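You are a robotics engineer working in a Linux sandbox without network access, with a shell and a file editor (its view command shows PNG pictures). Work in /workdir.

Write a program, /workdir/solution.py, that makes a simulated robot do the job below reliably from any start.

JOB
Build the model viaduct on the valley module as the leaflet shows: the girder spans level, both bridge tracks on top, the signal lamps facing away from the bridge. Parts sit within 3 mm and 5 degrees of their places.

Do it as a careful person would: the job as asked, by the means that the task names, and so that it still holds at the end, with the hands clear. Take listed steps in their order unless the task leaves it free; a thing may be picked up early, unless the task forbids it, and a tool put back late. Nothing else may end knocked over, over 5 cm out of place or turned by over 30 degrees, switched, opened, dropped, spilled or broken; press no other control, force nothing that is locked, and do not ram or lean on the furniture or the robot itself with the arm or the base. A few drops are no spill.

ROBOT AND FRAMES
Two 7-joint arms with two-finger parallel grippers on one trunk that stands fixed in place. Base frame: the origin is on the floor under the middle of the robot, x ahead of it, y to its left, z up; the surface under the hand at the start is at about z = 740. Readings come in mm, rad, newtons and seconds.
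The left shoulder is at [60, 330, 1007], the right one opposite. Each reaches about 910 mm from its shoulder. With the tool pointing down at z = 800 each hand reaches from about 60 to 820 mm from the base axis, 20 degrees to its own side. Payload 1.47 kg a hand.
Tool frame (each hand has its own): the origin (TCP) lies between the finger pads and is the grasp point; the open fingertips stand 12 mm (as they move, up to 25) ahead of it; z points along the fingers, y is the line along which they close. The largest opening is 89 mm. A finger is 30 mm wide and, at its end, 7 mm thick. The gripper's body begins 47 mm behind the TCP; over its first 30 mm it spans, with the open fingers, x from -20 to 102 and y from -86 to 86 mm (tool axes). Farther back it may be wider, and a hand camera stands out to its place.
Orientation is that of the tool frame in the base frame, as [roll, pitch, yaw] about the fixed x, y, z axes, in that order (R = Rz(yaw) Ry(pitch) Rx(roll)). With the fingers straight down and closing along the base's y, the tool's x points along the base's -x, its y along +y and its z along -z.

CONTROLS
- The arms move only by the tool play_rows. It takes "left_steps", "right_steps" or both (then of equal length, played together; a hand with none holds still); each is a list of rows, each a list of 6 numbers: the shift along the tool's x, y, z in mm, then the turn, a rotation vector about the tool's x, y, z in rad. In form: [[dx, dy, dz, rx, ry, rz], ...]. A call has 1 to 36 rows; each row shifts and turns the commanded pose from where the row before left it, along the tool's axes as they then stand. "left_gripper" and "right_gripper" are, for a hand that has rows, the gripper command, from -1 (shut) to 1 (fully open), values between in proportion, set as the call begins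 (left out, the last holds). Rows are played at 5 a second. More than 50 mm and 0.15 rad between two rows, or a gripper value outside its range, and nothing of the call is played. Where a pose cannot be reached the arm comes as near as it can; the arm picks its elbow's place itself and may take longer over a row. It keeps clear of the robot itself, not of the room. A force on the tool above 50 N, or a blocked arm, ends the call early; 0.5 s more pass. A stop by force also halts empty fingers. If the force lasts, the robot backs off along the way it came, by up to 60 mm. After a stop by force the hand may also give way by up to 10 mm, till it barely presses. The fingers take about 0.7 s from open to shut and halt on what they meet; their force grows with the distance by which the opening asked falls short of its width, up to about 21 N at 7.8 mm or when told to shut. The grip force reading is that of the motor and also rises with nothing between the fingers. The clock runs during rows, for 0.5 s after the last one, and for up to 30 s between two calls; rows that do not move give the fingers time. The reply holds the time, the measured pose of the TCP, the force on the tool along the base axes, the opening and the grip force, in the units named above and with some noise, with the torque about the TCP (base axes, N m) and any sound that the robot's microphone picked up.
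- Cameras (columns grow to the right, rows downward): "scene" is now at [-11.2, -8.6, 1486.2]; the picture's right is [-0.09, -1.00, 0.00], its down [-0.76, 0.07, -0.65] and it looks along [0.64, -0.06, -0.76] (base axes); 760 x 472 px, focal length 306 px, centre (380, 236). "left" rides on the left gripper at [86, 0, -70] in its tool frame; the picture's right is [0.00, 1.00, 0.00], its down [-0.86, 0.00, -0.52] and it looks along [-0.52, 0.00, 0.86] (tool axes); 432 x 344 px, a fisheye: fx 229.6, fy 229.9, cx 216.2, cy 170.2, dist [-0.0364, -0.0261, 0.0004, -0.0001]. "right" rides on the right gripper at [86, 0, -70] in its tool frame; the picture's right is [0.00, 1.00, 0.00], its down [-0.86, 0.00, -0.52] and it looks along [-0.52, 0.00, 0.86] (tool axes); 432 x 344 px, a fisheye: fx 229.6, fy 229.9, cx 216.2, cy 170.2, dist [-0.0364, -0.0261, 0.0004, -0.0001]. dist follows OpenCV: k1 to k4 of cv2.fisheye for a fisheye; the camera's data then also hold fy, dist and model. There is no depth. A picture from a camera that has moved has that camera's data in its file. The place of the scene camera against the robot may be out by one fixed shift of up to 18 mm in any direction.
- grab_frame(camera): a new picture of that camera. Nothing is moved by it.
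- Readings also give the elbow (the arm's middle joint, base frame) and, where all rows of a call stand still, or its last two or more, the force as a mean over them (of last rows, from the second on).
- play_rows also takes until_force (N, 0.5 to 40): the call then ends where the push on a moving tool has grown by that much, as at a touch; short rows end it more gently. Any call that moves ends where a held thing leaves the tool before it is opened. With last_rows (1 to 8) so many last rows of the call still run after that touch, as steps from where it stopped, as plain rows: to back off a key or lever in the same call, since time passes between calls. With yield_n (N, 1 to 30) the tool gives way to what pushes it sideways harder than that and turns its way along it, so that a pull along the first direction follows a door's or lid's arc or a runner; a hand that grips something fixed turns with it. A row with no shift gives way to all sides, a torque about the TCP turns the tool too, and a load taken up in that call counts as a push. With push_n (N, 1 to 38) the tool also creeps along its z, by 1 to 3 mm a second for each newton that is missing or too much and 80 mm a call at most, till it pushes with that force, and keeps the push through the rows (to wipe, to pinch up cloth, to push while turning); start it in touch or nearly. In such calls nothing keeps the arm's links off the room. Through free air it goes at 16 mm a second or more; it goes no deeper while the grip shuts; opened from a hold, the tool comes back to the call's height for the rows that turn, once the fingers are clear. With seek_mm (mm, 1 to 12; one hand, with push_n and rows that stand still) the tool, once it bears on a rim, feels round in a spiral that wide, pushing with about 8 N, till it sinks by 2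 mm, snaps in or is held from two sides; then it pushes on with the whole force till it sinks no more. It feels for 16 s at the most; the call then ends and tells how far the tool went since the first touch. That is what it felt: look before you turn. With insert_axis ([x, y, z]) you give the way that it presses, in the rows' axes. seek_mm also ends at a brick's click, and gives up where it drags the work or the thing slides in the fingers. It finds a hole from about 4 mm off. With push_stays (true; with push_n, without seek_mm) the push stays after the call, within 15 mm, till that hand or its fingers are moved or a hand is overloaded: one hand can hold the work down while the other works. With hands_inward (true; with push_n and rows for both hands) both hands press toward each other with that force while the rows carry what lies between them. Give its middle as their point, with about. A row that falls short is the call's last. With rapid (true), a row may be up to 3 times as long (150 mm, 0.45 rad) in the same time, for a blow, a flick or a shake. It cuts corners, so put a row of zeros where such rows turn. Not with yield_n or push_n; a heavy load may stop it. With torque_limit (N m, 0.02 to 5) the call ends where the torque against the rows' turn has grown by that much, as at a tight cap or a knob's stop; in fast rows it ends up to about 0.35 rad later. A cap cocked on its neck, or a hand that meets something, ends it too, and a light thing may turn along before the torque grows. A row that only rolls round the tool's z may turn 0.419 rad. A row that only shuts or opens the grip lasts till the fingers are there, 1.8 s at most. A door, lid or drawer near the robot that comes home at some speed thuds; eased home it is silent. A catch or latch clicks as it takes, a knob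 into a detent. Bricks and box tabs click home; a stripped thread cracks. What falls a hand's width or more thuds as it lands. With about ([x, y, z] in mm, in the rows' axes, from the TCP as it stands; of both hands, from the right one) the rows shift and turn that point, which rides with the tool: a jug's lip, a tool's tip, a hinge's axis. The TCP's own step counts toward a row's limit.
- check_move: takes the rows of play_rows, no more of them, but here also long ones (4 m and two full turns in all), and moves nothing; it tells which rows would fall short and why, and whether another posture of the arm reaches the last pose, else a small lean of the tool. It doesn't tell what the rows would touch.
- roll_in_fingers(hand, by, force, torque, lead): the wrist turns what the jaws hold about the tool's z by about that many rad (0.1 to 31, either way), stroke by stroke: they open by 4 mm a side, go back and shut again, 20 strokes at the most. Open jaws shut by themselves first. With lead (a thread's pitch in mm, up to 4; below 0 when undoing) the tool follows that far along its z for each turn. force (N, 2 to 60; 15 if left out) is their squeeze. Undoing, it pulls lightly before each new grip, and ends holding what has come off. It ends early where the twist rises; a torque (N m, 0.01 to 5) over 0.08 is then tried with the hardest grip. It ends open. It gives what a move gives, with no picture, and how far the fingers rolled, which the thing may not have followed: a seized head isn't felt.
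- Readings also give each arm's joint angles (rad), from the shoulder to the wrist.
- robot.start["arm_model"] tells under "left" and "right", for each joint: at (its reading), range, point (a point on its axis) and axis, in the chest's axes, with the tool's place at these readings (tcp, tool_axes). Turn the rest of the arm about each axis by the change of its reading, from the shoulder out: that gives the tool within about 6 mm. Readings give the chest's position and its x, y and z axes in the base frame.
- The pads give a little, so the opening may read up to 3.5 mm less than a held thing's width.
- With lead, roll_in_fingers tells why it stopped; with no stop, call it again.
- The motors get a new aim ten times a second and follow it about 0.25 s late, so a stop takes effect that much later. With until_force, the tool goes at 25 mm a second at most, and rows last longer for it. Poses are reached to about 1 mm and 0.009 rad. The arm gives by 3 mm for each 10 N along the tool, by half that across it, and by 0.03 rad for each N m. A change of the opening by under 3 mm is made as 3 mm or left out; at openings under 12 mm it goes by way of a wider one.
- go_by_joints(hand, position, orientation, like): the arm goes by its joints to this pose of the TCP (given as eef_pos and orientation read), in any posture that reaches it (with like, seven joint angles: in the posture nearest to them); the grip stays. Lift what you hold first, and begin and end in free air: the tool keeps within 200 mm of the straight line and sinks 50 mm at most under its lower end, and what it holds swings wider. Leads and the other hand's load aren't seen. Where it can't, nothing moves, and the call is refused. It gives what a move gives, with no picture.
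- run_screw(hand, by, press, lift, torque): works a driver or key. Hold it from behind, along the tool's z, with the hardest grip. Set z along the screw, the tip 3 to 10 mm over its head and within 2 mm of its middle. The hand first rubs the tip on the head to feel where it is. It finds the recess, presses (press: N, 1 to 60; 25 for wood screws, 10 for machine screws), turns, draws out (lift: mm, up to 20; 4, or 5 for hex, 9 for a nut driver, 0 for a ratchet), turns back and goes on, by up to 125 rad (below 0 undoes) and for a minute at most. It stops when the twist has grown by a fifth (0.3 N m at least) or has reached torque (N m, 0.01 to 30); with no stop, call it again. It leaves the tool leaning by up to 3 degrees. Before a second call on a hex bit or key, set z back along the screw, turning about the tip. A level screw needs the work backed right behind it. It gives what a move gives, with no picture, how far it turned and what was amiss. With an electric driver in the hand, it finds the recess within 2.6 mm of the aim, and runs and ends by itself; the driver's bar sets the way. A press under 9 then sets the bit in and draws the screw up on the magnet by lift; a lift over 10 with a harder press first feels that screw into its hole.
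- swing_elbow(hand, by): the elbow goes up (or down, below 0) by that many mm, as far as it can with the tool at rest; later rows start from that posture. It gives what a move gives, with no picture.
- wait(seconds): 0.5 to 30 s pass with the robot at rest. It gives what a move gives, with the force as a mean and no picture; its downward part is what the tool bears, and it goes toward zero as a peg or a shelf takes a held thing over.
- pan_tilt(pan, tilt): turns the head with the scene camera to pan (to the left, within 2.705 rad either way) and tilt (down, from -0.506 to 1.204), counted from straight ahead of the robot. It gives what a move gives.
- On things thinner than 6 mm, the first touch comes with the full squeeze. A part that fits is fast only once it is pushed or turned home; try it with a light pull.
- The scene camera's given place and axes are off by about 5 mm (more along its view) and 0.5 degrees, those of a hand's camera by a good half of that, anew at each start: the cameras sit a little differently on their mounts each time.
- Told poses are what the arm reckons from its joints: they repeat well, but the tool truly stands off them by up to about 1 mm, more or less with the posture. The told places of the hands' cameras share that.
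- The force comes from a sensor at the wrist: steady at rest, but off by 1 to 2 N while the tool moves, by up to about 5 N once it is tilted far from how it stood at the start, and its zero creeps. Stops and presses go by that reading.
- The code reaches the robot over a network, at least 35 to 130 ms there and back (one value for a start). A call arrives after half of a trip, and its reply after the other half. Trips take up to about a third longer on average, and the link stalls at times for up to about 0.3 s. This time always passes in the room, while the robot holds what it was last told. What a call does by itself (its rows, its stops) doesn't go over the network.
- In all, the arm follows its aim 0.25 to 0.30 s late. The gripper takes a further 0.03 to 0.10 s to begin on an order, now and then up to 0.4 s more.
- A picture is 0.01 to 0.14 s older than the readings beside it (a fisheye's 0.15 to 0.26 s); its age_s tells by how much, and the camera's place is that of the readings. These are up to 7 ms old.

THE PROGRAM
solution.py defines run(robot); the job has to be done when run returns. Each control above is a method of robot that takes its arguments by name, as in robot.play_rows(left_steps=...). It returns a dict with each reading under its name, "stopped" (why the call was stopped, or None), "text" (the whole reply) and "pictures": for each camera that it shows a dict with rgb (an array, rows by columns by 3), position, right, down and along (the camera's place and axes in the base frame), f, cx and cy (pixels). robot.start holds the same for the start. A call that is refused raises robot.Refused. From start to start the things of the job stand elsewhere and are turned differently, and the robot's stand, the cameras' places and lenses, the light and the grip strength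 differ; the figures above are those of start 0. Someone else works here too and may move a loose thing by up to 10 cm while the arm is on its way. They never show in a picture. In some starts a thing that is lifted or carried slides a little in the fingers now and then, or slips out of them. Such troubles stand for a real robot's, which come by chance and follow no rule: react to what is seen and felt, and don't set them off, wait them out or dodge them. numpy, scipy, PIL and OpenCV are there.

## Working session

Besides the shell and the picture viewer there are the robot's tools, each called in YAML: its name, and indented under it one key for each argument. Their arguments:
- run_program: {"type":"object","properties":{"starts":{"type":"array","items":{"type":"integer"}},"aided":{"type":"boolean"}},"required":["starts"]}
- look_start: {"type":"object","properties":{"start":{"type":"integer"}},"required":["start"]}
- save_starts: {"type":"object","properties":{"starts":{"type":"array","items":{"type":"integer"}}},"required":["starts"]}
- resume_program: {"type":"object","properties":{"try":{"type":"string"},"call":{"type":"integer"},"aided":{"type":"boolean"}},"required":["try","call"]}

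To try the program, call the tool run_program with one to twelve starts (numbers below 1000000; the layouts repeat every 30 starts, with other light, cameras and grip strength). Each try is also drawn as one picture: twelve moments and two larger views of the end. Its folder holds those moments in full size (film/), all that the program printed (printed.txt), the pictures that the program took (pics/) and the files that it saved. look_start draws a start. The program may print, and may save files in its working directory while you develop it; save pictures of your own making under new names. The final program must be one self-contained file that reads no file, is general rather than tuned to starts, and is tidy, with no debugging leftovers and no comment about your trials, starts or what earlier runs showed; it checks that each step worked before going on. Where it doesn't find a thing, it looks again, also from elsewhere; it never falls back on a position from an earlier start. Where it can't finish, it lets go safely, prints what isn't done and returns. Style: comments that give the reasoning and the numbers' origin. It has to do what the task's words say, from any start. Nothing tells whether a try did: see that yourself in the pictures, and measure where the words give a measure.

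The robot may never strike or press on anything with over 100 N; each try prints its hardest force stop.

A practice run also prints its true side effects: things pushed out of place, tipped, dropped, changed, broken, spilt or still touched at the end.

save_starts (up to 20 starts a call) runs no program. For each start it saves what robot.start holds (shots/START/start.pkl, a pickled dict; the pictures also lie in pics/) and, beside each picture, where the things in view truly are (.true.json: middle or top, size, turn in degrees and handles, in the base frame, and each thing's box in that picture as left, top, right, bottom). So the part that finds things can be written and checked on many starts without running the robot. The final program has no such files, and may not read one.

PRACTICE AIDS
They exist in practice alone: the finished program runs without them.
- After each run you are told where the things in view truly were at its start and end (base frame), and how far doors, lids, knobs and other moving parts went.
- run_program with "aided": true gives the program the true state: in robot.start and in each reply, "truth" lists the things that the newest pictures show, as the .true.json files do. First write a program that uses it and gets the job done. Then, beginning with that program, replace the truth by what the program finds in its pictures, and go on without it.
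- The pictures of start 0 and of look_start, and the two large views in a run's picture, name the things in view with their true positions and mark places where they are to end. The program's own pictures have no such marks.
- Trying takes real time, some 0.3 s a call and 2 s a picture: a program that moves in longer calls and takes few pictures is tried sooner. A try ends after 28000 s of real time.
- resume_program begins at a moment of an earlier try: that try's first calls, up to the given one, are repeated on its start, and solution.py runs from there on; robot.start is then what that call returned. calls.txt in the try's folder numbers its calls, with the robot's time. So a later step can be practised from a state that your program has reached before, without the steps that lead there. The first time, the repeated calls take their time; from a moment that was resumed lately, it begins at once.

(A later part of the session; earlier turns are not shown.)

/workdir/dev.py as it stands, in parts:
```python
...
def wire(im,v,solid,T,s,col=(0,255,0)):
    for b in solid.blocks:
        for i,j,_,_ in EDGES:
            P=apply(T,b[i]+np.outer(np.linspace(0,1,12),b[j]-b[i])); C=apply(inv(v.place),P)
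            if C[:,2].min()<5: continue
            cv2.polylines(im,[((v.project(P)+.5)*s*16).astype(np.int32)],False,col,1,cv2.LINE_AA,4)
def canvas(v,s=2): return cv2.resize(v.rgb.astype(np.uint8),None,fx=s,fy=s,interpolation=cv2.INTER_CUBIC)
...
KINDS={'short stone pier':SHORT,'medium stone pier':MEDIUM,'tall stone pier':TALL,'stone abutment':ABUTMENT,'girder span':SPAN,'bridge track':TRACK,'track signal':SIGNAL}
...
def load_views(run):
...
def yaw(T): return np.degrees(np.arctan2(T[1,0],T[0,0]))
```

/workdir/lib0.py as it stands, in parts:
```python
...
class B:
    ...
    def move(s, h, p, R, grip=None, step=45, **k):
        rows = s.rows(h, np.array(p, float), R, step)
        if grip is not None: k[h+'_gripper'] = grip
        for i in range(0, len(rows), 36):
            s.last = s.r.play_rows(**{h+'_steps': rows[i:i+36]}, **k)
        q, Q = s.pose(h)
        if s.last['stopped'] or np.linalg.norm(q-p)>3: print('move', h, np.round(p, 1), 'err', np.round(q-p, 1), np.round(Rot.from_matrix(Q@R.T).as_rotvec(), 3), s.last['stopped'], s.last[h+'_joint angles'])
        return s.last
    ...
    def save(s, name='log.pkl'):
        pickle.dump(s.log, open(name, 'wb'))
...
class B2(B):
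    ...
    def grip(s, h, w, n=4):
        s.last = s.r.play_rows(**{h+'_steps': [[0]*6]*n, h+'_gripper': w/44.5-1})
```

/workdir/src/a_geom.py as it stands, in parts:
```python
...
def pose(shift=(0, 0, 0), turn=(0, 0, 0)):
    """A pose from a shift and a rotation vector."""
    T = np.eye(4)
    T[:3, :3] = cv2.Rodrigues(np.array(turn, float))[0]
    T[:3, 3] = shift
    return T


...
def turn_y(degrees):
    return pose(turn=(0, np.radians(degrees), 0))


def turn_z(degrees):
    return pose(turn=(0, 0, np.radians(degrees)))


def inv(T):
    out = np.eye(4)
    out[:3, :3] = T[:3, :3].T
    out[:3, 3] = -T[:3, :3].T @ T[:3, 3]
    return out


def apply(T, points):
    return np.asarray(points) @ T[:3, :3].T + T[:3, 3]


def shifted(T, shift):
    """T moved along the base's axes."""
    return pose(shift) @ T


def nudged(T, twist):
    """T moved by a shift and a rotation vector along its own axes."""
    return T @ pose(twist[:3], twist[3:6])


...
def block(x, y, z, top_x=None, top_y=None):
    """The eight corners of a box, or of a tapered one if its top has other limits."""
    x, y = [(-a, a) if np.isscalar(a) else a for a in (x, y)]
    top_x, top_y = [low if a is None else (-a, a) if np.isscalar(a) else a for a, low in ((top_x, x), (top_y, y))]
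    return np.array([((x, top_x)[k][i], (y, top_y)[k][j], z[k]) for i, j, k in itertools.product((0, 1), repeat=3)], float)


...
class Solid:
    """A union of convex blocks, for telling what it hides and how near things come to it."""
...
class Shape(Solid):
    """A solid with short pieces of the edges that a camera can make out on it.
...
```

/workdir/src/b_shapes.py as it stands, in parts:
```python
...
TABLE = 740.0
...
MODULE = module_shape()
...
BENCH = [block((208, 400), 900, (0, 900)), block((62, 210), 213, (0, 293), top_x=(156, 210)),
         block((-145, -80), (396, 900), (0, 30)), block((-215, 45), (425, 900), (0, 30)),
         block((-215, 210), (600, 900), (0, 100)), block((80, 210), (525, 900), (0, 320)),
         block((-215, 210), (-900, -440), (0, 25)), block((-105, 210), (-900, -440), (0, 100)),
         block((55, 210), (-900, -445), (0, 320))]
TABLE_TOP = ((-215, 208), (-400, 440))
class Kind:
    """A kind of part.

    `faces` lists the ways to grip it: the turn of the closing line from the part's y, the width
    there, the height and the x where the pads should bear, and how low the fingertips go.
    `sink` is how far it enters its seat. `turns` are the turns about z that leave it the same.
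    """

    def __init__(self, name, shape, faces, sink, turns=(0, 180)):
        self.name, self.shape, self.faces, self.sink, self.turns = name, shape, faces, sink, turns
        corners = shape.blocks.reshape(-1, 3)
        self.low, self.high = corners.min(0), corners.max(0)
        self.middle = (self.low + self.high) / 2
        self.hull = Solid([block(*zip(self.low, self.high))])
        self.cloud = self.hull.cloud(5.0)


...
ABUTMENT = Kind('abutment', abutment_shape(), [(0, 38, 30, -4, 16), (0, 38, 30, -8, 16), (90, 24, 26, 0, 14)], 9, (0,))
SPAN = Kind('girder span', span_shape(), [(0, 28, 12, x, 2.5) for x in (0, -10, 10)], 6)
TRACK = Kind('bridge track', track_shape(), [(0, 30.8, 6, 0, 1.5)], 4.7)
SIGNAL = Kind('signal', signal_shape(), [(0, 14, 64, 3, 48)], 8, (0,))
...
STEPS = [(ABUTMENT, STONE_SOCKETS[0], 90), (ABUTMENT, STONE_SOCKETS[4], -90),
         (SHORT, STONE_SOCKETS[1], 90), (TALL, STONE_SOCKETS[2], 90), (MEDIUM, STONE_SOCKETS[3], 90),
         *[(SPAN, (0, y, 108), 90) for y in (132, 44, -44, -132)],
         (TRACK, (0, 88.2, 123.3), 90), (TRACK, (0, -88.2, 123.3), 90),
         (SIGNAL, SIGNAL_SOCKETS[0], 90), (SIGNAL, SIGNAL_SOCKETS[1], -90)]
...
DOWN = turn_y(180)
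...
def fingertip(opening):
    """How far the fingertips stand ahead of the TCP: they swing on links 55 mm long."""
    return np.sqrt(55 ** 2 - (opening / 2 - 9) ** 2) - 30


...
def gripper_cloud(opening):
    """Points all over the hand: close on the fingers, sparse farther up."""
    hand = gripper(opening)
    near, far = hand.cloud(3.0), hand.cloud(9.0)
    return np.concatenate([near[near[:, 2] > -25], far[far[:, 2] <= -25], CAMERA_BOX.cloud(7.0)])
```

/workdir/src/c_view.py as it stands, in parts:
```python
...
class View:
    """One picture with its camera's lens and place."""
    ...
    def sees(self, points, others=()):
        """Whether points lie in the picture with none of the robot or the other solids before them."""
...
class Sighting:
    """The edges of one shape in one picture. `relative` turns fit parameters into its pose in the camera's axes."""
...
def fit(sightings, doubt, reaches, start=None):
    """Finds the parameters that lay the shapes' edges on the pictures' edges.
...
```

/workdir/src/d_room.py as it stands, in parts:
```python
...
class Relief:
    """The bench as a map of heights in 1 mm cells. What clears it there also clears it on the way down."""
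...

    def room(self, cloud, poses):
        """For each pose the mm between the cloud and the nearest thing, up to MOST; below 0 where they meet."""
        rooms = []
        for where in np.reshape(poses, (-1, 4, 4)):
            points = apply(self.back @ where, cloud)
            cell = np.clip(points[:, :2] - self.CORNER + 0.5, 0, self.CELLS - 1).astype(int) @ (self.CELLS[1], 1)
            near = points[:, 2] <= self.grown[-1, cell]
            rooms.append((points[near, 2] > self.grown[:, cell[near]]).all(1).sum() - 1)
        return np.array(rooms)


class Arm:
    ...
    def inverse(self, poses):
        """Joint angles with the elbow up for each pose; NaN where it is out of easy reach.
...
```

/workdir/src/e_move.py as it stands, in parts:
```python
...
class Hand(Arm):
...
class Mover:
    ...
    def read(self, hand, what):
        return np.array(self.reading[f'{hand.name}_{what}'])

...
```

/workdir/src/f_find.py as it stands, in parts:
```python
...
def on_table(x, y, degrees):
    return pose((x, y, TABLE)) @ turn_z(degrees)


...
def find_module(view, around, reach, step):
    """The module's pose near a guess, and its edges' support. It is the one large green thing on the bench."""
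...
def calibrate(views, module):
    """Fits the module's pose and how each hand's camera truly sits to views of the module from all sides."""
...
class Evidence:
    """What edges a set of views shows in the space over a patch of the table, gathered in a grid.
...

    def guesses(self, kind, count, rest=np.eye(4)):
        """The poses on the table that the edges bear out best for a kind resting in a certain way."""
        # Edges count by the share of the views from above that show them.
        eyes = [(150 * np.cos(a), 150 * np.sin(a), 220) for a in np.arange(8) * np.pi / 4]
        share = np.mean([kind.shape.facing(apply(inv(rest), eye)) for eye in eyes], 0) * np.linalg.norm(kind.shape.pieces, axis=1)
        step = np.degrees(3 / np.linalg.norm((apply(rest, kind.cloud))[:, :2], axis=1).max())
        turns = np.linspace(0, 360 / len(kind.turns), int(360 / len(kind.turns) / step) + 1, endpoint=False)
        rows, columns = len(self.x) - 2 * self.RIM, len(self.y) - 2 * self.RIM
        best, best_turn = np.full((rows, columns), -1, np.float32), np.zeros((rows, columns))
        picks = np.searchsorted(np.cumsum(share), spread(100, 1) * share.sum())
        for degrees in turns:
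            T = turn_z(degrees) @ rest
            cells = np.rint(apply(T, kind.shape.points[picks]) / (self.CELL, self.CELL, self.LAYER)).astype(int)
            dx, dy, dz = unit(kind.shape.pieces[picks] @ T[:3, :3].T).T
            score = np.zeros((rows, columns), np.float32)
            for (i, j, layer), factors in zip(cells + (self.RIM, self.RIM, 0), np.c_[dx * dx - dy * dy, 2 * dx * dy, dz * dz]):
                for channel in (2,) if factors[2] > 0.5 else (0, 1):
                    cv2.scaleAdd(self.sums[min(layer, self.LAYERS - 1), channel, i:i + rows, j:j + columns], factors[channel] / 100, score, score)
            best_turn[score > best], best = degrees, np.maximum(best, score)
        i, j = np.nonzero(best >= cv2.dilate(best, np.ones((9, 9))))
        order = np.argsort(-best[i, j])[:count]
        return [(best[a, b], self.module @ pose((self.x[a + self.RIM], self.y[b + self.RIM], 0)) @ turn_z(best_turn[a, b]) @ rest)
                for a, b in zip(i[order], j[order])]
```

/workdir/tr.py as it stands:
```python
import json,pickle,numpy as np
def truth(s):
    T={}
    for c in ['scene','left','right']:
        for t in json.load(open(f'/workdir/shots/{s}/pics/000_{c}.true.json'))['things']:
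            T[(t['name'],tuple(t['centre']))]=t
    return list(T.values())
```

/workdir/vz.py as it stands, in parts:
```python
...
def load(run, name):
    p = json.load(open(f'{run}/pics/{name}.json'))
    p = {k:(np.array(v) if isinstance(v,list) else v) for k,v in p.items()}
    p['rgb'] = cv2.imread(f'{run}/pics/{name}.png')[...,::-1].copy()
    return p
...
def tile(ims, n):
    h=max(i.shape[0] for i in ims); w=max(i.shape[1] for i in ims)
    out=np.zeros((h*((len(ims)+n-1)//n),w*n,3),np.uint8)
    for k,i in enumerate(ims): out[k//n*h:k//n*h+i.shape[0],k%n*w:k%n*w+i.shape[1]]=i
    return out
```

```bash
cd /workdir; python3 - <<'E'
s=open('src/b_shapes.py').read()
s=s.replace('''    `sink` is how far it enters its seat. `turns` are the turns about z that leave it the same.
    """

    def __init__(self, name, shape, faces, sink, turns=(0, 180)):
        self.name, self.shape, self.faces, self.sink, self.turns = name, shape, faces, sink, turns
''','''    `sink` is how far it enters its seat. `turns` are the turns about z that leave it the same.
    `rough` is its shape as seen from afar.
    """

    def __init__(self, name, shape, faces, sink, turns=(0, 180), rough=None):
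        self.name, self.shape, self.faces, self.sink, self.turns = name, shape, faces, sink, turns
        self.rough = rough or shape
''')
s=s.replace("[(0, 30.8, 6, 0, 1.5)], 4.7)","[(0, 30.8, 6, 0, 1.5)], 4.7,\n             rough=Shape([block(87.9, 9.9, (0, 8))], outlined=(0,), lines=[((x, -10, 6), (x, 10, 6)) for x in (-87.9, 87.9)] * 3))")
open('src/b_shapes.py','w').write(s)
s=open('src/f_find.py').read()
a=s.index("    def guesses")
s=s[:a]+s[a:].replace("kind.shape.","kind.rough.")
s+='''

def refine(kind, where, views, frame, doubt, reaches, others=()):
    """Lays a part on its edges in the views, moving it along the axes of `frame`. Gives its pose and their support."""
    local, x = inv(frame) @ where, np.zeros(6)
    for some in (reaches[:-2], reaches[-2:]):
        if some:
            sightings = [Sighting(view, kind.shape, nudged(frame, x) @ local,
                                  lambda x, back=inv(view.place) @ frame: nudged(back, x) @ local, others) for view in views]
            x, _, support = fit(sightings, doubt, some, x)
    return nudged(frame, x) @ local, support


def upright_frame(kind, where):
    """The base's axes in a part's middle."""
    return pose(apply(where, kind.middle))


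# How far a part on the table may be from a guess: it can't sink or tilt, but the told poses err a little.
RESTING = (3, 3, 0.3, 0.002, 0.002, 0.1)
E=0
'''.replace("E=0\n","")
open('src/f_find.py','w').write(s)
E
cat > t1.py <<'E'
exec(open('/workdir/dev.py').read())
for run in ('010_start0','012_start30','012_start31','012_start32'):
    S,V,H,T=load_views('runs/'+run)
    M,_=find_module(S,on_table(600,0,0),250,10); M,_=find_module(V[0],M,40,4)
    M,sup=calibrate(V,M); print(run)
    E=Evidence(V,M,(-215,208),(-400,440))
    for k in KINDS.values():
        t=time.time(); G=E.guesses(k,sum(kk is k for kk,_ in T)+3); o=[]
        for sc,W in G:
            c=apply(W,k.middle); O=[(MODULE,M)]
            vs=sorted([v for v in V if v.sees(c[None],O)[0]],key=lambda v:np.linalg.norm(v.place[:3,3]-c))[:5]
            R=[refine(k,W@turn_z(a),vs,upright_frame(k,W),RESTING,(4,3,2,1.5),O) for a in ((0,180) if len(k.turns)==1 else (0,))]
            W=R[0][0]
            d=[(np.linalg.norm(W[:2,3]-P[:2,3]),kk,P) for kk,P in T]; d,kk,P=min(d,key=lambda a:a[0])
            o.append(f"{sc:.2f}:"+'/'.join(f'{r[1]:.2f}' for r in R)+(f"*({d:.1f},{(yaw(W)-yaw(P)+90)%(360/len(k.turns))-90:.0f},{len(vs)})" if kk is k and d<8 else kk.name[0] if d<25 else ''))
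        print(' ',k.name[:6],*o,round(time.time()-t,1),'s')
E
python3 t1.py
```

```text
010_start0
  short  0.33:0.73*(2.4,-0,5) 0.22:0.54t 0.21:0.00 0.18:0.63m 0.1 s
  medium 0.28:0.79*(1.0,0,5) 0.21:0.59t 0.19:0.34 0.18:0.00 0.1 s
  tall p 0.35:0.80*(0.1,-0,5) 0.19:0.36 0.18:0.33 0.17:0.33 0.1 s
  abutme 0.36:0.76/0.63*(0.5,0,5) 0.30:0.65/0.55*(2.3,-0,5) 0.22:0.44/0.41t 0.21:0.50/0.44a 0.21:0.61/0.57m 0.3 s
  girder 0.64:0.83*(0.7,0,5) 0.61:0.80*(0.9,0,5) 0.58:0.73*(1.7,-0,5) 0.48:0.75*(1.7,-0,4) 0.33:0.40g 0.33:0.48g 0.33:0.49 0.3 s
  bridge 0.44:0.65*(0.3,1,5) 0.42:0.71*(0.8,-0,5) 0.36:0.26 0.35:0.35b 0.34:0.33 0.5 s
  signal 0.39:0.80/0.63*(0.9,1,5) 0.39:0.76/0.65*(0.3,2,5) 0.27:0.36/0.31 0.24:0.31/0.32 0.24:0.42/0.34 0.3 s
012_start30
  short  0.34:0.78*(1.1,-0,5) 0.23:0.55t 0.20:0.00 0.18:0.32 0.1 s
  medium 0.27:0.78*(0.7,0,5) 0.20:0.62t 0.18:0.00 0.17:0.33 0.1 s
  tall p 0.35:0.79*(1.2,0,5) 0.17:0.40 0.14:0.33 0.14:0.34 0.1 s
  abutme 0.36:0.78/0.63*(1.0,0,5) 0.35:0.71/0.58*(1.6,0,5) 0.23:0.43/0.40t 0.21:0.60/0.55m 0.20:0.39/0.41 0.4 s
  girder 0.64:0.81*(0.8,0,5) 0.63:0.84*(0.7,0,5) 0.61:0.75*(1.2,-0,5) 0.57:0.78*(0.5,-0,5) 0.34:0.41 0.34:0.43 0.33:0.47 0.4 s
  bridge 0.45:0.73*(0.7,0,5) 0.43:0.74*(0.7,-0,5) 0.36:0.28 0.35:0.24 0.35:0.24 0.6 s
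  signal 0.41:0.82/0.65*(0.9,1,5) 0.38:0.79/0.67*(0.7,-0,5) 0.26:0.43/0.37 0.21:0.32/0.53 0.19:0.37/0.37 0.3 s
012_start31
  short  0.28:0.74*(1.6,-1,5) 0.22:0.59t 0.20:0.00 0.18:0.50a 0.1 s
  medium 0.33:0.80*(1.2,-0,5) 0.19:0.00 0.18:0.34t 0.17:0.36 0.1 s
  tall p 0.33:0.81*(0.9,0,5) 0.18:0.40 0.16:0.40t 0.15:0.54m 0.2 s
  abutme 0.34:0.73/0.61*(0.8,-1,5) 0.31:0.78/0.64*(1.0,0,5) 0.24:0.55/0.48t 0.22:0.33/0.30a 0.20:0.43/0.43 0.3 s
  girder 0.65:0.80*(1.4,0,5) 0.63:0.79*(0.4,-0,5) 0.59:0.81*(1.0,-0,5) 0.56:0.81*(0.9,0,5) 0.36:0.42 0.36:0.52 0.35:0.51g 0.3 s
  bridge 0.45:0.74*(0.9,-0,5) 0.42:0.71*(1.2,-0,5) 0.37:0.36b 0.35:0.21 0.32:0.30 0.6 s
  signal 0.45:0.82/0.68*(0.7,-0,5) 0.40:0.81/0.68*(0.9,0,5) 0.27:0.44/0.35 0.23:0.38/0.36t 0.19:0.00/0.00 0.2 s
012_start32
  short  0.35:0.80*(0.3,-0,5) 0.22:0.00 0.17:0.34 0.17:0.46m 0.1 s
  medium 0.30:0.74*(1.0,0,5) 0.18:0.00 0.17:0.40 0.16:0.37 0.1 s
  tall p 0.29:0.76*(1.3,1,5) 0.17:0.36 0.15:0.30a 0.14:0.26 0.2 s
  abutme 0.35:0.70/0.56*(1.0,0,5) 0.31:0.70/0.57*(0.6,-1,5) 0.22:0.47/0.44 0.21:0.45/0.37a 0.19:0.50/0.41 0.4 s
  girder 0.63:0.79*(0.8,0,5) 0.62:0.88*(0.4,0,5) 0.60:0.80*(0.1,1,5) 0.53:0.69*(1.0,0,5) 0.35:0.50g 0.34:0.44 0.33:0.55 0.3 s
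  bridge 0.43:0.74*(0.4,0,5) 0.40:0.70*(0.3,-0,5) 0.34:0.20 0.32:0.00 0.32:0.00 0.4 s
  signal 0.39:0.81/0.64*(0.5,1,5) 0.34:0.79/0.66*(0.7,0,5) 0.29:0.43/0.36 0.21:0.32/0.30 0.19:0.40/0.40a 0.3 s
```

```bash
cd /workdir; cat > src/g_plan.py <<'E'


# ---------------------------------------------------------------- choosing hands and grips

Grip = collections.namedtuple('Grip', 'tool width opening cost')        # tool: its pose in the part's frame
Move = collections.namedtuple('Move', 'cost part hand grip goal seated')

CARRY = 115     # the tallest part stands 100 mm high


class Part:
    def __init__(self, kind, where):
        self.kind, self.where, self.built = kind, where, False


@functools.lru_cache(None)
def grips(kind):
    """The ways to hold a part: by each of its faces, the camera on either side, the hand leaning or not."""
    found = []
    for rank, (turn, width, height, x, low) in enumerate(kind.faces):
        pad = np.array([(a, 0, fingertip(width) - b) for a in range(-15, 16) for b in range(36)])
        for side, lean in itertools.product((0, 180), (0, 10, -10, 20, -20, 30, -30, 40)):
            tool = turn_z(turn + side) @ turn_y(lean) @ DOWN
            points = apply(tool, pad)
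            rise = low - points[:, 2].min()
            bearing = points[np.abs(points[:, 2] + rise - height) < 1.5].mean(0)
            # 7 mm of play on each side is ample; 4 mm gets in beside a close neighbour.
            for play, dearer in ((7, 0), (4, 0.8)):
                found.append(Grip(shifted(tool, (x - bearing[0], -bearing[1], rise)), width, round(width + 2 * play),
                                  0.3 * rank + 0.5 * (lean / 20) ** 2 + dearer))
    return found


def height_of(cloud, where):
    return apply(where, cloud)[:, 2].min() - TABLE


class Planner:
    """Prices the ways to move a part. Tight room, a stretched arm and a leaning hand cost more."""

    def __init__(self, hands, module, parts, part):
        self.hands, self.module, self.parts, self.part = hands, module, parts, part
        self.relief = relief_of(module, [other for other in parts if other is not part])
        self.grips = grips(part.kind)
        self.fetch = self.access(part.where, True) + [grip.cost for grip in self.grips]

    def access(self, where, picking):
        """What it costs each hand to use each grip on the part at a pose; infinite where it can't."""
        tools = np.array([where @ grip.tool for grip in self.grips])
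        clouds = [gripper_cloud(grip.opening if picking else round(grip.width + 8)) for grip in self.grips]
        if picking:
            lifts = [max(40, CARRY - height_of(cloud, tool)) for cloud, tool in zip(clouds, tools)]
        else:
            lifts = [approach_height(self.part.kind, where)] * len(tools)
        raised = np.array([shifted(tool, (0, 0, lift)) for tool, lift in zip(tools, lifts)])
        costs = []
        for hand in self.hands:
            joints = hand.inverse(np.r_[tools, raised]).reshape(2, -1, 7)
            costs.append(np.maximum(0, (1.1 - joints[..., 3].min(0)) / 0.4) ** 2 + 0.6 * np.abs(joints[..., 2]).max(0)
                         + np.where(np.abs(joints[0] - joints[1]).max(1) < 1, 0, np.inf))
        costs = np.nan_to_num(costs, nan=np.inf, posinf=np.inf)
        for g in np.flatnonzero(np.isfinite(costs).any(0)):
            room = self.relief.room(clouds[g], tools[g], floor=1)[0]
            costs[:, g] += (4 / room) ** 2 if room >= 2 else np.inf
        return costs

    def to(self, goal, seated, fetch=None):
        """The cheapest single move to a pose."""
        moves = []
        for turned in (goal @ turn_z(degrees) for degrees in (self.part.kind.turns if seated else (0,))):
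            costs = self.fetch + self.access(turned, False)
            h, g = np.unravel_index(costs.argmin(), costs.shape)
            moves.append(Move(costs[h, g], self.part, self.hands[h], self.grips[g], turned, seated))
        return min(moves, key=lambda move: move.cost)

    def spots(self, near):
        """Poses on the bare table with room all round, nearest to a point first."""
        places = [self.module @ pose((x, y, 0)) for x in range(-185, 120, 25) for y in range(-360, 361, 30)]
        for place in sorted(places, key=lambda place: np.linalg.norm(place[:2, 3] - near)):
            for degrees in range(0, 360 // len(self.part.kind.turns), 45):
                spot = place @ turn_z(degrees)
                if (apply(self.relief.back @ spot, self.part.kind.cloud)[:, 0].min() > TABLE_TOP[0][0] + 12
                        and self.relief.room(self.part.kind.cloud, spot)[0] == Relief.MOST):
                    yield spot

    def by_way_of_table(self, seat):
        """The first of two moves that bring the part to its seat, with a new grip or hand for the second."""
        arrive = np.min([self.access(seat @ turn_z(degrees), False) for degrees in self.part.kind.turns], 0)
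        arrive += [grip.cost for grip in self.grips]
        best = Move(np.inf, *[None] * 5)
        # Straight ahead of the robot both hands reach well.
        for count, spot in enumerate(itertools.islice(self.spots((450, 0)), 120)):
            first = self.to(spot, False)
            if first.cost < best.cost:
                both = first._replace(cost=first.cost + (self.access(spot, True) + arrive).min())
                best = min(best, both, key=lambda move: move.cost)
            if best.cost < self.fetch.min() + arrive.min() + 0.5 + count / 10:
                break
        return best
E
python3 - <<'E'
s=open('/workdir/src/d_room.py').read()
s=s.replace('''    def room(self, cloud, poses):
        """For each pose the mm between the cloud and the nearest thing, up to MOST; below 0 where they meet."""''','''    def room(self, cloud, poses, floor=-np.inf):
        """For each pose the mm between the cloud and the nearest thing, up to MOST.

        It is -1 where they meet, or where the cloud comes nearer to the table than `floor`.
        """''')
s=s.replace('''            rooms.append((points[near, 2] > self.grown[:, cell[near]]).all(1).sum() - 1)
        return np.array(rooms)
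''','''            rooms.append((points[near, 2] > self.grown[:, cell[near]]).all(1).sum() * (points[:, 2].min() >= floor) - 1)
        return np.array(rooms)


def relief_of(module, parts):
    return Relief(module, [(MODULE, module), (Solid(BENCH), module),
                           *[(part.kind.shape, part.where) for part in parts if part.where is not None]])
''')
open('/workdir/src/d_room.py','w').write(s)
s=open('/workdir/src/g_plan.py').read()
s=s.replace('''class Planner:''','''def approach_height(kind, where):
    """How far above its place a carried part arrives: over the standing parts, and on the module over its banks."""
    height = height_of(kind.cloud, where)
    return CARRY if height < 5 else max(35, 142 - height)


class Planner:''').replace("def to(self, goal, seated, fetch=None)","def to(self, goal, seated)")
open('/workdir/src/g_plan.py','w').write(s)
s=open('/workdir/src/a_geom.py').read()
open('/workdir/src/a_geom.py','w').write("import collections\n"+s)
E
cat > t2.py <<'E'
exec(open('/workdir/dev.py').read())
import tr,sys
def layout(s):
    st=pickle.load(open(f'shots/{s}/start.pkl','rb'))
    W,_=find_module(View(st['pictures']['scene']),on_table(600,0,0),250,10)
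    M=on_table(round((W[0,3]-547)/50)*50+547,round((W[1,3]+40)/50)*50-40,0)
    return st,M,[Part(KINDS[t['name']],on_table(*t['centre'][:2],t['yaw'])) for t in tr.truth(s) if t['name'] in KINDS]
def desc(m):
    if not np.isfinite(m.cost): return 'X'
    return f"{m.hand.name[0]}{np.degrees(np.arccos(-m.grip.tool[2,2].clip(-1,1))):.0f}:{m.cost:.1f}"
if __name__=='__main__':
  for s in range(int(sys.argv[1]),30,2):
    st,M,parts=layout(s); hands=[Hand(st,n) for n in('left','right')]; o=[]; t=time.time()
    for kind,at,turn in STEPS:
        seat=M@pose(at)@turn_z(turn)
        c=sorted([p for p in parts if p.kind is kind and not p.built],key=lambda p:-p.where[1,3])
        if not c: o.append('-'); continue
        P=Planner(hands,M,parts,c[0]); m=P.to(seat,True); d=desc(m)
        if m.cost>3:
            d=f'[{kind.name[:3]} {d} f{P.fetch.min():.1f}'+(' via '+desc(P.by_way_of_table(seat)) if np.isfinite(P.fetch.min()) else '')+']'
        o.append(d); c[0].where=seat; c[0].built=True
    print(s,len(parts),*o,round(time.time()-t))
E
export OMP_NUM_THREADS=1; python3 t2.py 0 > o0 & python3 t2.py 1 > o1; wait; sort -n o0 o1
```

```text
0 13 l0:0.9 [abu X f1.7 via r10:2.9] r10:0.5 r10:0.4 l30:1.4 l0:0.2 [gir X finf] r0:0.2 r10:0.3 l0:1.1 r0:1.1 l0:0.2 r10:0.3 2
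1 13 l0:0.9 r0:2.2 r10:0.9 l10:0.3 l20:0.7 [gir X finf] [gir X finf] r20:1.3 r0:0.2 l0:1.1 r0:1.1 l0:0.2 r0:0.2 2
2 13 l0:0.7 r30:2.5 r0:0.2 l10:0.4 r0:0.5 l0:0.2 l0:0.4 r0:0.4 r0:0.2 l0:1.1 r10:1.5 l0:0.2 r10:0.3 1
3 13 l0:0.7 r0:1.0 r10:0.5 l10:0.7 l30:1.4 [gir X finf] [gir l20:3.2 f3.1 via l20:3.5] r0:0.3 r0:0.3 l0:1.1 r0:1.1 l0:0.2 r0:0.2 2
4 13 l0:2.4 [abu X f0.7 via r20:1.5] r0:0.2 l0:0.3 l10:0.9 l0:0.2 [gir X finf] [gir X finf] r0:0.2 l0:1.1 r0:1.1 l0:0.2 r0:0.2 2
5 13 l0:0.7 r0:0.9 r10:0.3 r0:0.2 [med X finf] l0:0.3 r0:0.4 [gir X finf] r10:0.4 r0:1.1 r0:1.1 l0:0.2 r0:0.2 2
6 13 l0:1.1 [abu X f1.2 via r20:2.3] r10:0.6 r10:0.4 l40:2.3 l10:0.9 r10:0.7 r10:0.7 r0:0.2 r0:1.2 r0:1.1 l10:0.3 [sig r20:3.2 f3.1 via r20:3.4] 2
7 13 [abu X f0.9 via l10:2.0] [abu r10:4.9 f0.3 via r10:1.4] r10:0.6 l20:0.7 l20:1.3 l0:0.3 l10:0.7 r10:0.7 [gir r30:3.7 f3.5 via r30:4.2] l0:1.1 r0:1.1 l10:0.3 r0:0.2 2
8 13 l0:0.8 r0:0.7 r20:1.3 l10:0.7 l20:1.3 [gir X finf] l20:1.6 r10:0.4 r10:0.3 l0:1.1 r0:1.1 l10:0.3 r20:0.7 2
9 13 [abu X f2.9 via l20:4.0] r0:2.2 r10:0.5 l10:0.7 l20:1.3 l0:0.6 l0:0.4 [gir X finf] r10:1.6 l0:1.1 r0:1.1 l0:0.2 r0:0.2 2
10 13 l0:2.8 r10:1.2 r10:0.6 l20:1.0 l30:2.0 [gir X finf] l20:1.1 r0:0.3 r0:0.2 r0:1.2 r0:1.1 l0:0.2 r0:0.2 2
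11 13 [abu l0:5.4 f0.7 via l0:1.9] [abu r10:4.7 f0.2 via r10:1.4] r10:0.3 l0:0.2 l20:0.7 [gir X finf] l10:0.7 r10:2.5 r0:0.2 l0:1.1 r0:1.1 l0:0.2 r0:0.2 2
12 13 [abu X f1.4 via l10:2.4] r0:0.7 r10:0.7 r10:0.3 l20:1.3 l0:0.2 r10:0.4 r0:0.4 r10:0.3 l0:1.1 r0:1.1 l10:0.3 r10:0.3 2
13 13 l10:1.3 [abu r10:8.4 f0.6 via l20:1.5] r0:0.2 l0:0.3 l10:0.9 l10:1.2 l10:0.6 [gir r30:6.3 f6.2 via l30:6.6] r20:0.9 l0:1.1 r0:1.1 l0:0.2 r0:0.2 3
14 13 [abu l10:8.4 f0.6 via l10:1.7] r0:0.7 r10:0.5 l10:0.7 l20:1.3 l20:0.9 l10:0.9 r30:2.6 r0:0.2 l0:1.1 r0:1.1 l0:0.2 r10:0.3 2
15 13 l30:2.4 r30:2.7 r10:0.5 l30:1.7 l20:1.3 l0:0.2 [gir X finf] r0:0.4 r10:0.5 l0:1.1 r0:1.1 l10:0.3 r0:0.2 2
16 13 l20:2.6 r0:0.7 r10:0.3 l20:1.0 r0:0.2 l20:0.7 [gir X finf] r0:1.9 r0:0.2 r0:1.2 r0:1.1 l20:1.6 r10:0.3 2
17 13 l0:0.7 [abu X f0.7 via r0:1.9] r0:0.2 l10:0.4 l20:1.1 l10:0.5 [gir l10:5.9 f5.5 via l10:6.1] r0:0.2 r0:0.2 l0:1.1 r0:1.1 l0:0.2 r0:0.2 2
18 13 l0:0.8 [abu X f0.8 via r10:1.9] r0:0.2 l30:1.7 r20:1.0 l10:0.3 r20:1.5 r0:0.2 [gir X finf] r0:1.1 r0:1.1 l0:0.2 r0:0.2 2
19 13 [abu X f1.5 via l10:3.3] [abu r10:6.2 f0.5 via r10:1.4] r10:0.5 r10:0.7 l20:1.3 l0:0.3 [gir l30:3.6 f3.5 via l30:4.1] r0:0.3 [gir X finf] l0:1.1 r0:1.1 l0:0.2 r0:0.2 4
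20 13 [abu l20:4.0 f1.7 via l20:2.7] r10:1.4 r10:0.5 l10:0.7 l20:1.3 l10:0.5 l0:0.2 r0:0.3 r0:0.2 l20:2.1 r0:1.1 l0:0.2 r0:0.2 2
21 13 l0:0.7 [abu X finf] r10:0.6 l10:0.4 l20:1.2 l0:0.3 l10:0.3 r20:2.8 r0:0.2 l0:1.1 r0:1.1 l0:0.2 r0:0.2 1
22 13 [abu l10:4.8 f0.8 via l10:2.1] [abu r0:4.4 f0.5 via r10:1.8] r20:0.7 r0:0.2 r20:1.3 [gir X finf] r0:0.3 r20:1.1 r0:0.2 r0:1.1 r0:1.1 l0:0.2 r0:0.2 3
23 13 l0:0.7 [abu X finf] r10:0.5 l10:0.7 l30:1.6 l10:1.1 l0:0.8 r20:1.1 [gir X finf] l0:1.1 r0:1.1 l0:0.2 r0:0.2 2
24 13 [abu X f2.9 via l30:3.9] r10:1.2 r0:0.2 l0:0.3 l10:0.9 l0:0.2 r20:0.9 [gir X finf] r0:0.2 l0:1.1 r0:1.1 l10:0.4 r0:0.2 2
25 13 l0:0.7 r0:0.7 l10:0.6 l10:0.7 r10:1.0 l10:0.3 [gir l20:3.2 f2.9 via l20:3.2] r0:0.2 r10:0.3 l0:1.1 r0:1.1 l0:0.2 r0:0.2 2
26 13 l0:2.4 r0:0.7 r10:0.5 l10:0.7 [med X f1.1 via l10:1.4] [gir X finf] l10:1.7 r30:2.1 r0:0.2 l0:1.1 r0:1.1 l0:0.2 r0:0.2 2
27 13 l10:1.2 [abu X f1.8 via r30:2.9] r10:0.5 l10:0.7 l30:1.4 [gir X finf] l20:0.9 [gir r40:5.0 f4.9 via r40:5.3] r20:1.2 l0:1.1 r0:1.1 l0:0.2 r0:0.2 2
28 13 [abu l0:5.8 f4.0 via l0:4.9] r10:1.2 r10:0.6 r10:0.5 l30:2.0 l0:0.3 l20:1.8 r0:0.3 r0:0.2 r0:1.2 r0:1.1 l0:0.2 r0:0.2 2
29 13 l0:0.8 r20:1.6 r0:0.2 l0:0.3 l10:0.8 l0:0.2 l0:0.3 [gir X finf] r0:0.2 l0:1.1 r0:1.1 l10:0.4 r0:0.2 1
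```

```bash
cd /workdir; cat > t3.py <<'E'
exec(open('/workdir/t2.py').read().split("if __name__")[0])
for s in range(30):
    st,M,parts=layout(s); hands=[Hand(st,n) for n in('left','right')]
    for kind,at,turn in STEPS:
        seat=M@pose(at)@turn_z(turn)
        c=sorted([p for p in parts if p.kind is kind and not p.built],key=lambda p:-p.where[1,3])
        P=Planner(hands,M,parts,c[0])
        if P.fetch.min()>3:
            p=c[0]; G=grips(kind); T=np.array([p.where@g.tool for g in G]); reach=np.any([np.isfinite(h.inverse(T)[:,0]) for h in hands],0)
            r=lambda R:np.array([R.room(gripper_cloud(g.opening),t)[0] for g,t in zip(G,T)])
            a,b=r(P.relief),r(relief_of(M,[]))
            print(s,kind.name[:8],np.round((inv(M)@p.where)[:2,3]),round(yaw(p.where)),'base',p.where[:2,3],'reach',reach.sum(),'room',a.max(),a[reach].max(initial=-9),'alone',b.max(),b[reach].max(initial=-9))
        if s==0 and kind is ABUTMENT:
            print([(round(g.cost,1),round(yaw(g.tool)),round(g.tool[2,0]*57),P.relief.room(gripper_cloud(round(g.width+8)),seat@g.tool)[0]) for g in P.grips[::2]])
        c[0].where=seat; c[0].built=True
E
python3 t3.py | sed 's/np.int64//g'
```

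```text
[(0.0, 180, 0, (3)), (0.1, 180, 10, (-1)), (0.1, 180, -10, (1)), (0.5, 180, 19, (-1)), (0.5, 180, -19, (1)), (1.1, 180, 28, (-1)), (1.1, 180, -28, (1)), (2.0, 180, 37, (-1)), (0.0, 0, 0, (3)), (0.1, 0, 10, (1)), (0.1, 0, -10, (-1)), (0.5, 0, 19, (1)), (0.5, 0, -19, (-1)), (1.1, 0, 28, (1)), (1.1, 0, -28, (-1)), (2.0, 0, 37, (-1)), (0.3, 180, 0, (7)), (0.4, 180, 10, (2)), (0.4, 180, -10, (5)), (0.8, 180, 19, (-1)), (0.8, 180, -19, (5)), (1.4, 180, 28, (-1)), (1.4, 180, -28, (5)), (2.3, 180, 37, (-1)), (0.3, 0, 0, (7)), (0.4, 0, 10, (5)), (0.4, 0, -10, (2)), (0.8, 0, 19, (5)), (0.8, 0, -19, (-1)), (1.4, 0, 28, (5)), (1.4, 0, -28, (-1)), (2.3, 0, 37, (2)), (0.6, -90, 0, (-1)), (0.7, -90, 10, (-1)), (0.7, -90, -10, (-1)), (1.1, -90, 19, (-1)), (1.1, -90, -19, (-1)), (1.7, -90, 28, (-1)), (1.7, -90, -28, (-1)), (2.6, -90, 37, (-1)), (0.6, 90, 0, (-1)), (0.7, 90, 10, (-1)), (0.7, 90, -10, (-1)), (1.1, 90, 19, (-1)), (1.1, 90, -19, (-1)), (1.7, 90, 28, (-1)), (1.7, 90, -28, (-1)), (2.6, 90, 37, (-1))]
[(0.0, 180, 0, (3)), (0.1, 180, 10, (-1)), (0.1, 180, -10, (1)), (0.5, 180, 19, (-1)), (0.5, 180, -19, (1)), (1.1, 180, 28, (-1)), (1.1, 180, -28, (1)), (2.0, 180, 37, (-1)), (0.0, 0, 0, (3)), (0.1, 0, 10, (1)), (0.1, 0, -10, (-1)), (0.5, 0, 19, (1)), (0.5, 0, -19, (-1)), (1.1, 0, 28, (1)), (1.1, 0, -28, (-1)), (2.0, 0, 37, (-1)), (0.3, 180, 0, (7)), (0.4, 180, 10, (2)), (0.4, 180, -10, (5)), (0.8, 180, 19, (-1)), (0.8, 180, -19, (5)), (1.4, 180, 28, (-1)), (1.4, 180, -28, (5)), (2.3, 180, 37, (-1)), (0.3, 0, 0, (7)), (0.4, 0, 10, (5)), (0.4, 0, -10, (2)), (0.8, 0, 19, (5)), (0.8, 0, -19, (-1)), (1.4, 0, 28, (5)), (1.4, 0, -28, (-1)), (2.3, 0, 37, (2)), (0.6, -90, 0, (-1)), (0.7, -90, 10, (-1)), (0.7, -90, -10, (-1)), (1.1, -90, 19, (-1)), (1.1, -90, -19, (-1)), (1.7, -90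, 28, (-1)), (1.7, -90, -28, (-1)), (2.6, -90, 37, (-1)), (0.6, 90, 0, (-1)), (0.7, 90, 10, (-1)), (0.7, 90, -10, (-1)), (1.1, 90, 19, (-1)), (1.1, 90, -19, (-1)), (1.7, 90, 28, (-1)), (1.7, 90, -28, (-1)), (2.6, 90, 37, (-1))]
0 girder s [-91. 101.] -97 base [556.  61.] reach 96 room 1 1 alone 1 1
1 girder s [-27. 280.] 13 base [570. 240.] reach 96 room -1 -1 alone -1 -1
1 girder s [-96. 170.] -96 base [501. 130.] reach 96 room -1 -1 alone -1 -1
3 girder s [-98. 187.] -92 base [549. 147.] reach 96 room -1 -1 alone -1 -1
3 girder s [-93.  63.] -88 base [554.  23.] reach 96 room 3 3 alone 5 5
4 girder s [-86.  59.] 97 base [511.  19.] reach 96 room 0 0 alone 2 2
4 girder s [ -82. -100.] -86 base [ 515. -140.] reach 96 room 1 1 alone 1 1
5 medium p [166. 261.] 34 base [813. 121.] reach 12 room 0 0 alone 0 0
5 girder s [ -97. -172.] -108 base [ 550. -312.] reach 96 room -1 -1 alone -1 -1
6 signal [ -76. -197.] -152 base [ 571. -287.] reach 32 room 3 3 alone 3 3
7 girder s [ -96. -235.] -70 base [ 551. -275.] reach 96 room 6 6 alone 6 6
8 girder s [-93. 187.] -85 base [554. 147.] reach 96 room -1 -1 alone -1 -1
9 girder s [ -93. -115.] 72 base [ 554. -155.] reach 96 room 0 0 alone 3 3
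10 girder s [-88. 169.] -90 base [559.  79.] reach 96 room -1 -1 alone -1 -1
11 girder s [-96. 178.] -93 base [501. 138.] reach 96 room -1 -1 alone -1 -1
13 girder s [-89. -87.] -100 base [ 508. -127.] reach 96 room 2 2 alone 6 6
15 girder s [-89.  87.] -87 base [558.  47.] reach 96 room -1 -1 alone -1 -1
16 girder s [-88.  75.] -81 base [559. -15.] reach 96 room -1 -1 alone -1 -1
17 girder s [-87.  50.] -81 base [510. -40.] reach 96 room 2 2 alone 3 3
18 girder s [-100. -193.] -87 base [ 547. -333.] reach 96 room -1 -1 alone -1 -1
19 girder s [-92.  75.] -96 base [555.  35.] reach 96 room 5 5 alone 5 5
19 girder s [-103. -186.] -88 base [ 544. -226.] reach 96 room -1 -1 alone -1 -1
21 abutment [ -55. -285.] 178 base [ 542. -325.] reach 96 room 0 0 alone 12 12
22 girder s [-88. 183.] -87 base [559.  43.] reach 96 room -1 -1 alone -1 -1
23 abutment [ 156. -285.] -127 base [ 803. -325.] reach 34 room -1 -1 alone -1 -1
23 girder s [ -88. -194.] -93 base [ 559. -234.] reach 96 room -1 -1 alone -1 -1
24 girder s [ -89. -109.] -91 base [ 508. -149.] reach 96 room 0 0 alone 5 5
26 girder s [-91. 178.] -83 base [556. 138.] reach 96 room -1 -1 alone -1 -1
27 girder s [-117.  205.] -85 base [530. 165.] reach 96 room -1 -1 alone 12 12
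27 girder s [ -90. -133.] -83 base [ 557. -173.] reach 96 room 3 3 alone 3 3
28 abutment [ 63. 264.] 88 base [710. 174.] reach 82 room 2 2 alone 12 12
29 girder s [ -86. -164.] 84 base [ 511. -204.] reach 96 room -1 -1 alone -1 -1
```

```bash
cd /workdir; python3 - <<'E'
exec(open('/workdir/dev.py').read())
S,V,H,T=load_views('runs/012_start30')
M,_=find_module(S,on_table(600,0,0),250,10); M,_=find_module(V[0],M,40,4); M,sup=calibrate(V,M)
ims=[]
for v in V:
    if v.tag in((20,410,250,270),(-60,320,250,0)):
        im=canvas(v,1.7); wire(im,v,Solid(BENCH[1:]),M,1.7); ims.append(im[::-1,::-1])
vz.save('a',vz.tile(ims,2))
E
```

```text
(no output)
```

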